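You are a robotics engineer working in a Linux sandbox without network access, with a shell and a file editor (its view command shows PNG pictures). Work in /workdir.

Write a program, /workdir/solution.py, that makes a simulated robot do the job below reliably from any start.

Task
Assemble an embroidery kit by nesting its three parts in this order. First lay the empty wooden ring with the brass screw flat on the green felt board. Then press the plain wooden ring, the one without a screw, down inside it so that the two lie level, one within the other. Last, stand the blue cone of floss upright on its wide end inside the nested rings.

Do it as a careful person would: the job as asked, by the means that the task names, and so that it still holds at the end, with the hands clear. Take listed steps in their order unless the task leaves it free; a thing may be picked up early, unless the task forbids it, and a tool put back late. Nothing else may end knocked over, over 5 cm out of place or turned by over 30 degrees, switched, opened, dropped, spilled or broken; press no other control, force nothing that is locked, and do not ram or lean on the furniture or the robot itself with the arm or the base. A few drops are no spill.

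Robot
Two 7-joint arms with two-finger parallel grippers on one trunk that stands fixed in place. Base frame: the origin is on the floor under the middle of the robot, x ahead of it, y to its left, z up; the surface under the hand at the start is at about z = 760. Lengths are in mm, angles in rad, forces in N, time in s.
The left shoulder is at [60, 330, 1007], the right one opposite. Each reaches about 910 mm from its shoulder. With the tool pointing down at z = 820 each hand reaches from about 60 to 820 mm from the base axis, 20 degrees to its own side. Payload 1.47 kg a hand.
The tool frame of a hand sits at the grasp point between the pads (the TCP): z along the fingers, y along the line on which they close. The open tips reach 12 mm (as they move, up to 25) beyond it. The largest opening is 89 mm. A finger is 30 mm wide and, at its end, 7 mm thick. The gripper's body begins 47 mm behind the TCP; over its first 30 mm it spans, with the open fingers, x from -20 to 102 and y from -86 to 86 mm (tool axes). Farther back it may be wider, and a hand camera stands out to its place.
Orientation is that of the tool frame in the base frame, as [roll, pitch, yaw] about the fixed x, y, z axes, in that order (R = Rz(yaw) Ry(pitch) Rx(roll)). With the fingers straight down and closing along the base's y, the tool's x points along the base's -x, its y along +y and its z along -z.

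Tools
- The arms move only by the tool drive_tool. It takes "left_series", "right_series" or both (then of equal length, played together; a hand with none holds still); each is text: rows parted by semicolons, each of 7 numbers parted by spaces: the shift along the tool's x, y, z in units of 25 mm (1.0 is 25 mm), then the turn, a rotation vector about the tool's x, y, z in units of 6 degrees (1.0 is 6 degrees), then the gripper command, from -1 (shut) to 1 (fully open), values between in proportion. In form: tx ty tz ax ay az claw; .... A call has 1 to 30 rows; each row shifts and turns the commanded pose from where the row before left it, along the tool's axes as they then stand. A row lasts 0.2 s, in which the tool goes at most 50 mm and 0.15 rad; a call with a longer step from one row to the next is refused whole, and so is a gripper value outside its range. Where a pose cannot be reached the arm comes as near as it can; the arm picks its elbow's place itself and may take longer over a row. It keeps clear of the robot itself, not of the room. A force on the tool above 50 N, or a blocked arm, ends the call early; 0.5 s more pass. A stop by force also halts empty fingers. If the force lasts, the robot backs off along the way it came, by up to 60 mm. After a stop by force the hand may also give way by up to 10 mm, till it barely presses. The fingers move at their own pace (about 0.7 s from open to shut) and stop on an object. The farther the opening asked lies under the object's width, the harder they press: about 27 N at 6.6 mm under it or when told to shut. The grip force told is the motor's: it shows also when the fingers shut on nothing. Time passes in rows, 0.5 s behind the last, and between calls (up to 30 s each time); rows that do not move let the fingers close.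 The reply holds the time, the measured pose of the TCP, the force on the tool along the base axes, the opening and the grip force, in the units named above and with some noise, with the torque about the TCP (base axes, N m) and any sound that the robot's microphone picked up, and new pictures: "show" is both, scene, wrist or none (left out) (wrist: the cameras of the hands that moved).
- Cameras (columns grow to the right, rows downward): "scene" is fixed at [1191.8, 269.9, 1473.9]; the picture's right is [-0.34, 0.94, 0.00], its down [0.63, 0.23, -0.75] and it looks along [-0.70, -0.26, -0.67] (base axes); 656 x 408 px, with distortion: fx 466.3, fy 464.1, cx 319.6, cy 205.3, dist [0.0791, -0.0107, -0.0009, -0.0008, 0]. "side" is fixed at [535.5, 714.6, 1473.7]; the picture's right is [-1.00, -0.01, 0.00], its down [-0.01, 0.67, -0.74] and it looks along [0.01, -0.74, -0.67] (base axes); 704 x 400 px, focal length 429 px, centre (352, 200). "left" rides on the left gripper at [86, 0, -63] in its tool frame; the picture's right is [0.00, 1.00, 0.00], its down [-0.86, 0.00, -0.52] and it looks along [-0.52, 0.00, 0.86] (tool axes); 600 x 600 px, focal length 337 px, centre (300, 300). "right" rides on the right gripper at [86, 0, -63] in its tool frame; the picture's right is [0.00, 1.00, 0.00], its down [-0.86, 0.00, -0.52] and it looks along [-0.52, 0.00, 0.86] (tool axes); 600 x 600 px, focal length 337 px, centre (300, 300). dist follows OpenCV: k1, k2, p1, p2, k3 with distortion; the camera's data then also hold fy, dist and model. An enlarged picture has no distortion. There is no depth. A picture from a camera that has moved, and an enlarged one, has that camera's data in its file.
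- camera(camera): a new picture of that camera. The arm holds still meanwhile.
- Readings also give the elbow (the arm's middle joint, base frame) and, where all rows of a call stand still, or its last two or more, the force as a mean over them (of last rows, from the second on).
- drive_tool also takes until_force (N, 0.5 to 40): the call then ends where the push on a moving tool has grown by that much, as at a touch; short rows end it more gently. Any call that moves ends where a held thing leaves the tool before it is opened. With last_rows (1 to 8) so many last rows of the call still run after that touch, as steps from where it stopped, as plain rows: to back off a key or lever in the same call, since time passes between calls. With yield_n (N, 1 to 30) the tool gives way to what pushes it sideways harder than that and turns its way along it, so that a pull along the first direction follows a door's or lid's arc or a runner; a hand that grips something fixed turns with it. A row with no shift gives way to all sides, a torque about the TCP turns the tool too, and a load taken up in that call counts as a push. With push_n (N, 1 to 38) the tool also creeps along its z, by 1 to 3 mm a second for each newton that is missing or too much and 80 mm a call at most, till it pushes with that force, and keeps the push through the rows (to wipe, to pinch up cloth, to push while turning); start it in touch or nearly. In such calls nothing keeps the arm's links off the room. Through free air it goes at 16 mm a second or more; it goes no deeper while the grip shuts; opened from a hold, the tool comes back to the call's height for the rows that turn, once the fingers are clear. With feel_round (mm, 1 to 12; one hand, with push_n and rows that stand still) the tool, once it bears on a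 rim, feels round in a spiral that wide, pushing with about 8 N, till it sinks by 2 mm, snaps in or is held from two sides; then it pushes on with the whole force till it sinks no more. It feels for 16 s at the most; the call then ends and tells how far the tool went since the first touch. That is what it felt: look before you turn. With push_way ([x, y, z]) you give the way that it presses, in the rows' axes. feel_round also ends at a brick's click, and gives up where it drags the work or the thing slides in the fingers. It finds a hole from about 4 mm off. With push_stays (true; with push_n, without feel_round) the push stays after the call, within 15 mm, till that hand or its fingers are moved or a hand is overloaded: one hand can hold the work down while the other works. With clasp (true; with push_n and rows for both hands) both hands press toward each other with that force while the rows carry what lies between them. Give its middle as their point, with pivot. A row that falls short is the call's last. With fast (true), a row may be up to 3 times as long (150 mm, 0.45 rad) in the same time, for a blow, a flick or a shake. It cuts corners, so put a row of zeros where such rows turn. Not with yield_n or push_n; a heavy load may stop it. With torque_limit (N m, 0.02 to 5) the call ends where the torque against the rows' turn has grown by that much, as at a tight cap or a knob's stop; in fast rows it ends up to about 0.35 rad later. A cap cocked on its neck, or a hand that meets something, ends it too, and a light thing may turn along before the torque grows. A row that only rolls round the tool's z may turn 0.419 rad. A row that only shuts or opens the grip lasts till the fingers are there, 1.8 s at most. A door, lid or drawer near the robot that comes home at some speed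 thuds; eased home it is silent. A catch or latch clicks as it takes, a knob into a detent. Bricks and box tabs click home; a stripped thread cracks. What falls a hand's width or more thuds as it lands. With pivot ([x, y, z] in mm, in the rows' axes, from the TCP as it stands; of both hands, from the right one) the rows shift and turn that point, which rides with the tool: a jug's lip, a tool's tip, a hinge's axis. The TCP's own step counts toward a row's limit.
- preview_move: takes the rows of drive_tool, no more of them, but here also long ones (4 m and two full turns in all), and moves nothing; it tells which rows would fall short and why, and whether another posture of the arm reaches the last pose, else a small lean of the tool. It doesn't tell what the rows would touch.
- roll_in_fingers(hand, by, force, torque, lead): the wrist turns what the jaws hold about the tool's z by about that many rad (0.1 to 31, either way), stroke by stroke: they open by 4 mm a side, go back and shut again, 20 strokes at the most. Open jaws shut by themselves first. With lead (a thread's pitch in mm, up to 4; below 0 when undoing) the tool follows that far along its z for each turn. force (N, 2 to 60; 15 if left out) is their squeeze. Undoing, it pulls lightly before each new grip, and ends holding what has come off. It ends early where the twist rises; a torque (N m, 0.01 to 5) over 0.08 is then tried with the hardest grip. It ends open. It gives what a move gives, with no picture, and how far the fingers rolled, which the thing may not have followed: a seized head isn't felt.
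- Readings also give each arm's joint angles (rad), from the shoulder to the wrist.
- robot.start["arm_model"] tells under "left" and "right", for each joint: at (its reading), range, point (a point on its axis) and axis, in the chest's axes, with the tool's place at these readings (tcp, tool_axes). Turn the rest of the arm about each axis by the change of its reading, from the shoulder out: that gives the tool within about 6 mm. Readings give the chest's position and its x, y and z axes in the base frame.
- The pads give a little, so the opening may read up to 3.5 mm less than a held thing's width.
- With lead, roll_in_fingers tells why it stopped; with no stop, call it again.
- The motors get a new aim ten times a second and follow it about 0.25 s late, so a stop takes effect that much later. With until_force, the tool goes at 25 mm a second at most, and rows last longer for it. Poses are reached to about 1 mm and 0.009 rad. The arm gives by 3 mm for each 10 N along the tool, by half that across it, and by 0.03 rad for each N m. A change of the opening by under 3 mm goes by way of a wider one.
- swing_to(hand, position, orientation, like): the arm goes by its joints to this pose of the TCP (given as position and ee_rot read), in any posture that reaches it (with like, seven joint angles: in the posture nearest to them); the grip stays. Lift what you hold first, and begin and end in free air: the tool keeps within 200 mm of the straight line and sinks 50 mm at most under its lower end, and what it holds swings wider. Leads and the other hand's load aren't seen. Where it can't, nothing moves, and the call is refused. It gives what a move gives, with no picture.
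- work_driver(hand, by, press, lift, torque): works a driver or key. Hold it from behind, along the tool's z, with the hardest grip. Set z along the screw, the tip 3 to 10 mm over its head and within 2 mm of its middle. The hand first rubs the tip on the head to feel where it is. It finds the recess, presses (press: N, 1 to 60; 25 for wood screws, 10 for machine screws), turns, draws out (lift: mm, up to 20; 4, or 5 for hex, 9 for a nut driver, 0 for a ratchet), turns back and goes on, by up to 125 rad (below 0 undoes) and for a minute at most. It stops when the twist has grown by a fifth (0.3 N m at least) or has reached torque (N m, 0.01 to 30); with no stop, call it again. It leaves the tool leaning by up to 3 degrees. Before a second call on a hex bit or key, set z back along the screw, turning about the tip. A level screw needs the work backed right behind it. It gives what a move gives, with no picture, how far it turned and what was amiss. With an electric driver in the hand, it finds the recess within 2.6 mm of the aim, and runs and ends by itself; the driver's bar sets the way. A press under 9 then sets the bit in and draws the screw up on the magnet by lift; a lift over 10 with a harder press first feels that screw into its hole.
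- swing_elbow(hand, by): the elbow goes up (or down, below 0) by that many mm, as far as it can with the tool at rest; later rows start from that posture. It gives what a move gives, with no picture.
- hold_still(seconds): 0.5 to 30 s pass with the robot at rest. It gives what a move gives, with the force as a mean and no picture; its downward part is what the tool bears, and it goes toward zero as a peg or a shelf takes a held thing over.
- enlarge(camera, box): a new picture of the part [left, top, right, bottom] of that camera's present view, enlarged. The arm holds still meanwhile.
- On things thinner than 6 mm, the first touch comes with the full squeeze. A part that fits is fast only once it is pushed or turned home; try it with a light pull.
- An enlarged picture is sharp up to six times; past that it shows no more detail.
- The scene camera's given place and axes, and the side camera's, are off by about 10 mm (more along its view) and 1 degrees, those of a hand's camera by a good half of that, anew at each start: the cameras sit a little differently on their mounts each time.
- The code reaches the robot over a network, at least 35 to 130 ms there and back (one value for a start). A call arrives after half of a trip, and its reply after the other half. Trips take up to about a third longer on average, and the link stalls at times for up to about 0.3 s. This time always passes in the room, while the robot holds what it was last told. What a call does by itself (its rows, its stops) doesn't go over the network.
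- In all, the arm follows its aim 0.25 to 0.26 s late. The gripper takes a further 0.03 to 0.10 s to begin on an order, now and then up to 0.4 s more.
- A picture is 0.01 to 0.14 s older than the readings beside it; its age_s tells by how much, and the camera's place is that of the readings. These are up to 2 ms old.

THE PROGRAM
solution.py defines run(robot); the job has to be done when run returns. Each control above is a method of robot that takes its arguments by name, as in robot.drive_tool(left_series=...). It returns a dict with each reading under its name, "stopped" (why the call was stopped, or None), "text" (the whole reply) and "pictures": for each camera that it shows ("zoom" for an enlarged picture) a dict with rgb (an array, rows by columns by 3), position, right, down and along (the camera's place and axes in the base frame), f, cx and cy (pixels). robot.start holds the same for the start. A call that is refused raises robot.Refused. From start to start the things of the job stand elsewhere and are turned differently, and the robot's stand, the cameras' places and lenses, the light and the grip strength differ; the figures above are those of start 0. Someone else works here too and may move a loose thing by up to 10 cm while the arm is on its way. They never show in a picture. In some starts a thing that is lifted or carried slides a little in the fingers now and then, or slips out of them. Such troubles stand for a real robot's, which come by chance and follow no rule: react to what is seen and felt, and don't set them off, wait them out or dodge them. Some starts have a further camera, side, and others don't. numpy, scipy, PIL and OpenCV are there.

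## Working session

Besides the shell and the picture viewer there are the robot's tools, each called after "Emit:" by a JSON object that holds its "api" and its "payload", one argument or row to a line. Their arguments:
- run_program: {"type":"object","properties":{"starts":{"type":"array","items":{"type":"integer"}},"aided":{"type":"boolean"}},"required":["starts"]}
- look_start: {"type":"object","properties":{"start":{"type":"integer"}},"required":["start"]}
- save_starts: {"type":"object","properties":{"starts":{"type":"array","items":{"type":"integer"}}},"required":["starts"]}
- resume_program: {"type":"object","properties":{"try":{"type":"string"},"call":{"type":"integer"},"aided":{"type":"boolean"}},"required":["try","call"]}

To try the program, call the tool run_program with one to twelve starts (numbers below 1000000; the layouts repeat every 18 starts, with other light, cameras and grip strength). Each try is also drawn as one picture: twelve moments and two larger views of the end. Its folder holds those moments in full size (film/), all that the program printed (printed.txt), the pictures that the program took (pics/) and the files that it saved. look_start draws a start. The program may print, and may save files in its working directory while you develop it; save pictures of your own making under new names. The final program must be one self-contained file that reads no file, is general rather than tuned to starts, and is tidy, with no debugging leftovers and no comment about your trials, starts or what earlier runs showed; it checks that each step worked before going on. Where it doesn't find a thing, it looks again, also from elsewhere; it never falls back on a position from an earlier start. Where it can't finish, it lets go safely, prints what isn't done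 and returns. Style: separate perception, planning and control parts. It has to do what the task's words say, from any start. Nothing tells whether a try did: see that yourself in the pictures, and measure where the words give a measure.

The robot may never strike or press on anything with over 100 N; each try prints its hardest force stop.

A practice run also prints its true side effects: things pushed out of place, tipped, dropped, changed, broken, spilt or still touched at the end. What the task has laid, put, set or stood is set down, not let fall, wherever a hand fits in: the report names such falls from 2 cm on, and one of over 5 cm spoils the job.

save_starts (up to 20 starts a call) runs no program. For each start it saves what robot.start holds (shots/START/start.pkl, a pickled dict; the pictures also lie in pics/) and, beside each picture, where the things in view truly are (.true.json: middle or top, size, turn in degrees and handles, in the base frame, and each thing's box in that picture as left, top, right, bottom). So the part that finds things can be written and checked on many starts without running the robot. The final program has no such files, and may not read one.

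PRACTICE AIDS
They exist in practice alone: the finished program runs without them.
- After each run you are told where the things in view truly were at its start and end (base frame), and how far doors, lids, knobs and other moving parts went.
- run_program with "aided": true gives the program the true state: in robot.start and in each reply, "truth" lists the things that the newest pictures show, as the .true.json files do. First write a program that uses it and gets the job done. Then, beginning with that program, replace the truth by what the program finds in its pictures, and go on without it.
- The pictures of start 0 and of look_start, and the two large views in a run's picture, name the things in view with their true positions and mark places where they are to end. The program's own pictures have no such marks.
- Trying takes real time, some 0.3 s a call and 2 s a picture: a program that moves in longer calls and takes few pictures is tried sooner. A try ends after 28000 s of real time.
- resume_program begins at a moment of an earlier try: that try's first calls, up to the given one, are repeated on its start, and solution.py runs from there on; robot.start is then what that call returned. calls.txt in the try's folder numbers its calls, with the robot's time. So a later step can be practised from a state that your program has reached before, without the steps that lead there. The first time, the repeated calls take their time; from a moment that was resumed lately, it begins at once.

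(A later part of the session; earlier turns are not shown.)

```bash
cd /workdir; ls; ls runs | tail -20; ls runs/038_start404; cat runs/038_start404/printed.txt | head -80
```

```text
__pycache__
dev
pics
runs
shots
solution.py
start0
035_start1033
035_start1044
035_start1059
035_start1064
035_start1095
035_start1098
036_start1005
037_start1037
037_start1041
037_start1079
037_start19
038_start400
038_start401
038_start402
038_start403
038_start404
038_start405
038_start406
038_start407
038_start408
calls.txt
film
film.png
pics
printed.txt
solution.py
Setback: the ring with the screw has left the fingers
Setback: the ring with the screw has left the fingers
Setback: the plain ring has left the fingers
Setback: the plain ring has left the fingers
Setback: the blue cone has left the fingers
Setback: the blue cone is not to be seen
Setback: the blue cone is not to be seen
Setback: the blue cone is not to be seen
Setback: the blue cone is not to be seen
Setback: the blue cone is not to be seen
Setback: the blue cone is not to be seen
Setback: the blue cone is not to be seen
Setback: the blue cone is not to be seen
Setback: the blue cone is not to be seen
Setback: the blue cone is not to be seen
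Setback: the blue cone is not to be seen
Setback: the blue cone is not to be seen
Setback: the blue cone is not to be seen
Setback: the blue cone is not to be seen
Setback: the blue cone is not to be seen
Setback: the blue cone is not to be seen
Setback: the blue cone is not to be seen
Setback: the blue cone is not to be seen
Setback: the blue cone is not to be seen
Setback: the blue cone is not to be seen
Setback: the blue cone is not to be seen
Setback: the blue cone is not to be seen
Setback: the blue cone is not to be seen
Setback: the blue cone is not to be seen
Setback: the blue cone is not to be seen
Setback: the blue cone is not to be seen
Setback: the blue cone is not to be seen
Not done, or not seen to be done: lay the ring with the screw on the board; put the plain ring inside it; press the plain ring level; stand the cone inside the rings
```

View /workdir/runs/038_start404/film.png

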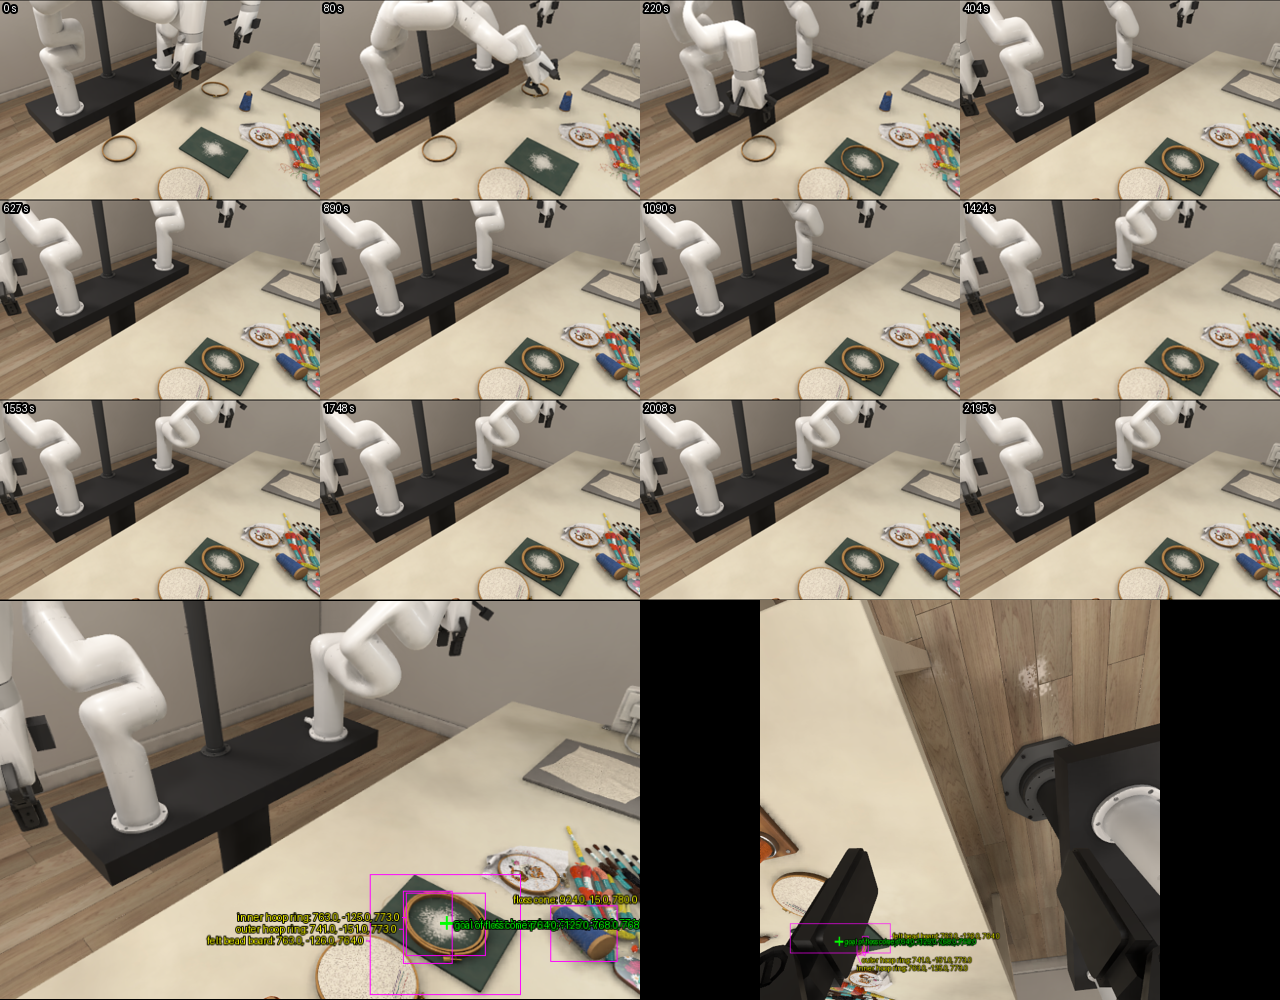

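```bash
cd /workdir; cat dev/p4_job.py
```

```text
# ======================================================================================
# The job
# ======================================================================================

ATTEMPTS = 36
PRESS_FORCE = 10.0
PRESS_DEPTH = 14.0                          # how far under the rim a press aims, as the arm gives
CONE_TOLERANCE = 15.0                       # from the rings' middle
CALIBRATION_VIEWS = [(0.0, 330, 0.1), (2.2, 250, -0.3), (1.1, 240, 0.15)]    # turn, distance, tilt
SEARCH_TILTS = (0.0, 0.25)                  # each further place is looked at from another angle
SWEEP = [(x, y) for x in (480.0, 700.0) for y in (0.0, 300.0, 580.0, -300.0, -580.0)]
BETWEEN_THE_ARMS = np.array([480.0, 0.0])


class Lookout:
    """Finds things with the cameras and keeps the world up to date."""

    def __init__(self, robot, hands, world):
        self.robot, self.hands, self.world = robot, hands, world
        pictures = robot.start["pictures"]
        self.whites = {name: table_colour(picture) for name, picture in pictures.items() if name not in hands}
        views = [hand.view(pictures[side]) for side, hand in hands.items()]
        views += [View(pictures[name], white) for name, white in self.whites.items()]
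        self.leads = {thing: spot(thing, views, world)[:2] for thing in (BOARD, OUTER, INNER, CONE)}

    def make_room(self, hand):
        for other in self.hands.values():
            if other is not hand:
                other.park(self.world.table)
        return hand

    def hand_for(self, thing, place):
        """The hand that best reaches the place and, from there, the board."""
        arms = [hand.arm for hand in self.hands.values()]
        return self.hands[choose_arm(arms, thing, place, self.world.poses.get(BOARD, place))]

    def places_to_look(self, thing):
        """Where the thing may be: where it was last seen, then wherever new pictures suggest."""
        if thing in self.world.poses:
            yield self.world.poses[thing]
        while self.leads[thing]:
            yield self.leads[thing].pop(0)
        self.make_room(None)
        views = [View(self.robot.camera(camera=name)["pictures"][name], white)
                 for name, white in self.whites.items()]
        yield from spot(thing, views, self.world)[:3]
        for place in np.array(SWEEP):
            hand = min(self.hands.values(), key=lambda each: apart(each.arm.shoulder, place))
            view = self.make_room(hand).look_at(place, self.world.table, distance=340)
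            yield from spot(thing, [view] if view else [], self.world)[:2]

    def sight_board(self, hand, place):
        """Views of the board from three sides, or None. The first hand also feels how high it lies."""
        world = self.world
        yaws = hand.arm.yaws(place, margin=0.6)
        first = np.clip(hand.aim[5], yaws[0], yaws[-1])
        way = 1 if first < yaws.mean() else -1
        sightings = []
        for turn, distance, tilt in CALIBRATION_VIEWS:
            if len(sightings) == 2 and all(each.mount is None for each in self.hands.values()):
                world.table = hand.feel_height(board_spot(hand.arm, place)) - BOARD.thickness
            view = hand.look_at(place, world.table, distance, first + way * turn, tilt)
            fit = view and find_board(view, world.table, calibrated=False)
            if fit is None:
                return None
            sightings.append((view, fit))
            place = fit.pose
        return sightings

    def calibrate(self, hand):
        """Find how the hand's camera really sits."""
        for place in self.places_to_look(BOARD):
            for _ in range(2):
                sightings = self.sight_board(self.make_room(hand), place)
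                if sightings is None:
                    break
                mount, place, misfit = solve_mount(sightings, self.world.table)
                if misfit < 1.3:
                    hand.mount, self.world.poses[BOARD] = mount, place
                    return
        raise Setback("the felt board is not to be seen")

    def survey(self, view, place, sought):
        """Measure the sought thing and all that lies at the place. Elsewhere, closer looks stand."""
        world, found = self.world, find_all(view, self.world, place)
        kept = {thing: pose for thing, pose in world.poses.items() if thing not in (sought, BOTH)
                and (thing not in found if thing is CONE else apart(pose, place) > 60)}
        world.poses = {**found, **kept}
        if OUTER in found and OUTER not in kept:
            world.screw = find_screw(view, world)

    def locate(self, thing, hand=None):
        """Take a close look at the thing. Returns the hand that looked."""
        world = self.world
        for place, tilt in zip(self.places_to_look(thing), itertools.cycle(SEARCH_TILTS)):
            for _ in range(3):
                looker = hand or self.hand_for(thing, place)
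                if looker.mount is None:
                    self.calibrate(looker)
                view = self.make_room(looker).look_at(place, world.table, tilt=tilt)
                if view is None:
                    break
                self.survey(view, place, thing)
                if thing not in world.poses:
                    break
                if apart(world.poses[thing], place) < 45:
                    self.leads[thing] = []
                    return looker
                place = world.poses[thing]
        raise Setback(f"the {thing.name} is not to be seen")

    def check_grip(self, hand, view):
        """Measure how the load sits in the fingers."""
        guess = hand.grip.thing(hand.pose)
        if hand.load is CONE:
            pose = fit_held_cone(view, guess, hand.pose)
        else:
            pinch = hand.pose[:3] + tool_axes(hand.pose)[:, 2] * (tip_reach(hand.opening) - 2)
            pose = fit_held_ring(view, hand.load, guess, pinch, view.hiding(self.world.others(hand.load)))
        if pose is None:
            raise Setback(f"the {hand.load.name} is not where the fingers should hold it")
        hand.grip = Grip.between(hand.pose, pose)
        return pose

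    def line_up(self, hand, goal):
        """The poses of the load and of what it is to go on or into, both from one picture."""
        world, view = self.world, hand.view()
        held, known = self.check_grip(hand, view), world.poses[goal]
        hidden = view.hiding({hand.load: held})
        if hand.load is CONE:               # it has room to spare, so the rings need only be there
            if ring_shows_at(view, goal, known, hidden):
                return held, known
        else:
            fit = (find_board(view, world.table, known, hidden) if goal is BOARD else
                   fit_edges(view, goal, world.laid_flat(goal, known), FLAT, (14, 8, 4, 3), hidden))
            if fit and fit.holds(30, 0.55):
                world.poses[goal] = fit.pose
                return held, fit.pose
        raise Setback(f"the {goal.name} is no longer where it was")


class Handler:
    """Picks things up, carries them and sets them down."""

    def __init__(self, lookout):
        self.lookout, self.hands, self.world = lookout, lookout.hands, lookout.world
        self.way_back = []                  # the stops that the load has passed, the last first

    def plan(self, hand, thing, target):
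        options = transfers(hand.arm, thing, target, hand.aim[5], self.world)
        return next((each for each in itertools.islice(options, 0, 150, 3) if hand.reaches(each.path)), None)

    def grip_at(self, hand, thing, pick, leeway, widths):
        """Feel down to the pick pose and shut the fingers on something of about these widths."""
        if not (hand.lower(hand.aim[2] - pick[2]) and hand.pose[2] > pick[2] + leeway):
            hand.open_to(0.0)
            if widths[0] < hand.opening < widths[1]:
                return
        self.world.misses.append(pick)
        raise Setback(f"the fingers did not get hold of the {thing.name}")

    def pick_ring(self, hand, ring, pick):
        world, known = self.world, self.world.poses[ring]
        hand.claw = claw_for(RING_OPENING)
        hand.move(above(pick, world.table))
        hand.move(shifted(pick, 32 * UP), CARRY_STEP)
        view = hand.view()
        fit = fit_edges(view, ring, known, [10, 10, 4, 0.03, 0.03, 0], hidden=view.hiding(world.others(ring)))
        if not fit.holds(40, 0.5) or apart(fit.pose, known) > 6:
            raise Setback(f"the {ring.name} is no longer where it was")
        pose = world.settled(ring, fit.pose)
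        side = np.sign(wrap(bearing(pick[:3] - known[:3]) - pick[5]))
        pick = ring_pinch(ring, pose, pick[5], side, world)[0]
        hand.move(shifted(pick, 14 * UP), CLOSE_STEP)
        self.grip_at(hand, ring, pick, 1.5, 2 * ring.half_wall + np.array([-1.0, 5.0]))
        return pose

    def pick_cone(self, hand, pick):
        world, known = self.world, self.world.poses[CONE]
        hand.move(above(pick, world.table))
        found = find_cone(hand.view(), world)
        shift = found and CONE.along(found[1], 55.0) - CONE.along(known, 55.0)
        if found is None or np.linalg.norm(shift) > 16 or axes_of(found[1])[:, 2] @ axes_of(known)[:, 2] < 0.85:
            raise Setback("the blue cone is no longer where it was")
        pick = shifted(pick, shift * [1, 1, 0])
        hand.claw = claw_for(LYING_CONE_OPENING if is_lying(known) else FULL_OPENING)
        hand.move(at_height(pick, min(hand.aim[2], pick[2] + 70)), CLOSE_STEP)
        self.grip_at(hand, CONE, pick, 6.0, (26.0, 54.0))
        return found[1]

    def carry(self, hand, thing, transfer):
        """Pick the thing up and bring it over the place where it is to land."""
        pose = self.pick_cone(hand, transfer.pick) if thing is CONE else self.pick_ring(hand, thing, transfer.pick)
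        hand.load, hand.grip = thing, Grip.between(hand.pose, pose)
        del self.world.poses[thing]
        self.way_back = []
        hand.lift_to(transfer.lifted[2])
        self.lookout.check_grip(hand, hand.view())
        for stop in transfer.route:
            hand.bring(stop)
            self.way_back.insert(0, stop)

    def fetch(self, hand, thing, goal):
        """Bring the thing over the goal. False if the hand could only put something aside for that."""
        transfer = self.plan(hand, thing, self.world.poses[goal])
        if transfer is None:
            self.put_aside(hand, CONE if cone_is_in_the_way(thing, goal, self.world) else thing)
            return False
        self.carry(hand, thing, transfer)
        return True

    def put_aside(self, hand, thing):
        """Set the thing down on bare table that both arms reach."""
        world = self.world
        view = hand.look_at(BETWEEN_THE_ARMS, world.table, distance=340)
        places = free_places(view, world.table, max(thing.radius + 25, ELBOW_ROOM)) if view else []
        for place in handover_places([each.arm for each in self.hands.values()], places):
            transfer = self.plan(hand, thing, place)
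            if transfer:
                self.carry(hand, thing, transfer)
                self.set_down(hand, place)
                return
        raise Setback(f"the {thing.name} cannot be brought to its place")

    def set_down(self, hand, place):
        """Lower the load, upright, until it rests at the place, and let go."""
        tool = hand.grip.tool(landing(hand.load, place, hand.aim[5], self.world))
        hand.lift_to(tool[2] + 24)
        hand.move(at_height(tool, hand.aim[2]), CLOSE_STEP)
        if not any(hand.lower(depth) for depth in (hand.aim[2] - tool[2] + 8, 30)):
            raise Setback(f"the {hand.load.name} does not come to rest")
        self.let_go(hand, FULL_OPENING if hand.load is CONE else hand.opening + 12)

    def let_go(self, hand, opening):
        self.world.poses[hand.load], self.world.fallen = hand.grip.thing(hand.pose), None
        hand.open_to(opening)
        hand.rise(self.world.table)

    def put_back(self, hand):
        """Take the load back the way it came. If that has failed before, lower it where it is."""
        way, self.way_back = self.way_back, []
        if way:
            hand.lift_to(hand.aim[2] + 15)
            self.lookout.check_grip(hand, hand.view())
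            for stop in way:
                hand.bring(stop)
            self.world.misses.append(hand.grip.tool(way[-1]))
            self.set_down(hand, way[-1])
        else:
            hand.lower(hand.aim[2] - self.world.table - 15)
            self.let_go(hand, min(hand.opening + 24, FULL_OPENING))

    def free_the_hands(self):
        """Put back whatever is held, and raise the hands."""
        for hand in self.hands.values():
            if hand.load is not None and hand.opening > EMPTY_GAP:
                self.put_back(hand)
            elif hand.load is not None:
                self.lookout.leads[hand.load] = [hand.grip.thing(hand.pose)]
                self.world.fallen, hand.load = hand.load, None
            elif hand.claw == claw_for(0.0) and hand.opening > EMPTY_GAP:
                hand.open_to(min(hand.opening + 14, FULL_OPENING))
            hand.rise(self.world.table)


class Job:
    """The steps of the task, and the checks that tell which of them are still to do."""

    def __init__(self, robot):
        self.robot, self.world = robot, World()
        self.hands = {side: Hand(robot, side) for side in ("left", "right")}
        self.lookout = Lookout(robot, self.hands, self.world)
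        self.handler = Handler(self.lookout)
        self.pressed = False

    def outer_is_laid(self):
        poses = self.world.poses
        return (OUTER in poses and BOARD in poses and self.world.fallen not in (OUTER, BOTH)
                and slant(poses[OUTER]) < 0.04
                and BOARD.margin(poses[BOARD], OUTER.circle(poses[OUTER], extra=OUTER.half_wall)).min() > 1)

    def rings_are_concentric(self):
        poses = self.world.poses
        return OUTER in poses and INNER in poses and apart(poses[INNER], poses[OUTER]) < 4

    def inner_is_in(self):
        poses = self.world.poses
        return self.rings_are_concentric() and (
            self.pressed or (poses[INNER][2] - poses[OUTER][2] < 3.5 and slant(poses[INNER]) < 0.05))

    def cone_is_stood(self):
        poses = self.world.poses
        return (INNER in poses and CONE in poses and self.world.fallen is not CONE and slant(poses[CONE]) < 0.15
                and apart(poses[CONE], poses[INNER]) < CONE_TOLERANCE)

    def still_to_do(self):
        """Words, part and action of each step that is not done, in their order."""
        steps = [(self.outer_is_laid(), "lay the ring with the screw on the board", OUTER, self.lay_outer),
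                 (self.inner_is_in(), "put the plain ring inside it", INNER, self.nest_inner),
                 (self.inner_is_in() and self.pressed, "press the plain ring level", INNER, self.press_inner),
                 (self.cone_is_stood(), "stand the cone inside the rings", CONE, self.stand_cone)]
        return [step for done, *step in steps if not done]

    def lay_outer(self, hand):
        poses, ring = self.world.poses, OUTER
        if self.rings_are_concentric():     # no finger fits between them, so they go back together
            ring, poses[BOTH] = BOTH, (poses.pop(OUTER) + poses.pop(INNER)) / 2
            self.lookout.leads[OUTER] = [poses[BOARD], poses[BOTH]]
        self.pressed = False
        if self.handler.fetch(hand, ring, BOARD):
            self.handler.set_down(hand, self.lookout.line_up(hand, BOARD)[1])
            self.lookout.locate(OUTER, hand)

    def nest_inner(self, hand):
        self.pressed = False
        if not self.handler.fetch(hand, INNER, OUTER):
            return
        if not any(self.try_insertion(hand) for _ in range(5)):
            raise Setback("the plain ring does not go in")
        # Drawing it towards the fingers leaves all the play for the far side to drop in.
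        hand.nudge(1.2 * UP + heading(bearing((hand.pose - self.world.poses[OUTER])[:3])))
        self.handler.let_go(hand, hand.opening + 6)

    def try_insertion(self, hand):
        """Line the held ring up with the other and lower it. True once it has entered."""
        rim, yaw = self.world.rim, hand.aim[5]
        hand.lift_to(rim + 45)
        hand.bring(make_pose([*self.world.poses[OUTER][:2], rim + 30], yaw), CLOSE_STEP)
        held, outer = self.lookout.line_up(hand, OUTER)
        if apart(outer, held) > 6 or slant(held) > 0.04:
            return False
        tool = hand.grip.tool(make_pose([*outer[:2], rim + INNER.half_height + 4], yaw))
        hand.move(tool, CLOSE_STEP)
        if apart(tool, hand.pose) > 0.7:
            hand.nudge((tool - hand.pose)[:3] * [0.8, 0.8, 0.0])
        hand.lower(15)
        return fingertips(hand.pose, [hand.opening])[:, 2].min() < rim + 2      # a finger is down on the rim

    def press_inner(self, hand):
        """Press the plain ring down at three places round its rim, feeling that it ends level."""
        table = self.world.table
        for tools in press_points(hand.arm, hand.aim[5], self.world):
            deepest = [shifted(tool, -PRESS_DEPTH * UP) for tool in tools]
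            if hand.reaches([above(tools[0], table), *deepest, above(tools[-1], table)]):
                break
        else:
            raise Setback("the nested rings are out of reach")
        hand.claw = claw_for(0.0)
        hand.move(above(tools[0], table))
        heights = []
        for tool in tools:
            hand.move(shifted(tool, 16 * UP), CARRY_STEP)
            hand.lower(16 + PRESS_DEPTH, PRESS_FORCE)
            heights.append(hand.pose[2] - tool[2])
            hand.lift_to(tool[2] + 16)
        self.pressed = np.abs(heights).max() < 3 and np.ptp(heights) < 1.5
        self.lookout.locate(INNER, hand)

    def stand_cone(self, hand):
        if self.handler.fetch(hand, CONE, OUTER):
            self.handler.set_down(hand, self.lookout.line_up(hand, OUTER)[1])
            self.lookout.locate(CONE, hand)

    def advance(self, after_setback):
        """Look at the part that the next step needs, and take that step if it is still called for."""
        for landmark in (BOARD, CONE):      # the rings have to pass the cone by
            if after_setback or landmark not in self.world.poses:
                self.lookout.locate(landmark)
        for _, part, _ in self.still_to_do()[:1]:
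            hand = self.lookout.locate(part)
            for _, needed, action in self.still_to_do()[:1]:
                if needed is part and BOARD in self.world.poses:
                    action(hand)

    def withdraw(self):
        self.handler.free_the_hands()
        self.lookout.make_room(None)

    def attempt(self, action, *arguments):
        """Whether the action went without a setback."""
        try:
            action(*arguments)
        except (Setback, self.robot.Refused) as setback:
            print(f"Setback: {setback}")
            return False
        return True

    def assemble(self):
        smooth = True
        for _ in range(ATTEMPTS):
            if smooth and not self.still_to_do():
                break
            smooth = self.attempt(self.handler.free_the_hands) and self.attempt(self.advance, not smooth)
        for _ in range(3):
            if self.attempt(self.withdraw):
                break


def run(robot):
    job = Job(robot)
    job.assemble()
    left = [words for words, _, _ in job.still_to_do()]
    print("Not done, or not seen to be done: " + "; ".join(left) if left else "The kit is assembled.")
```

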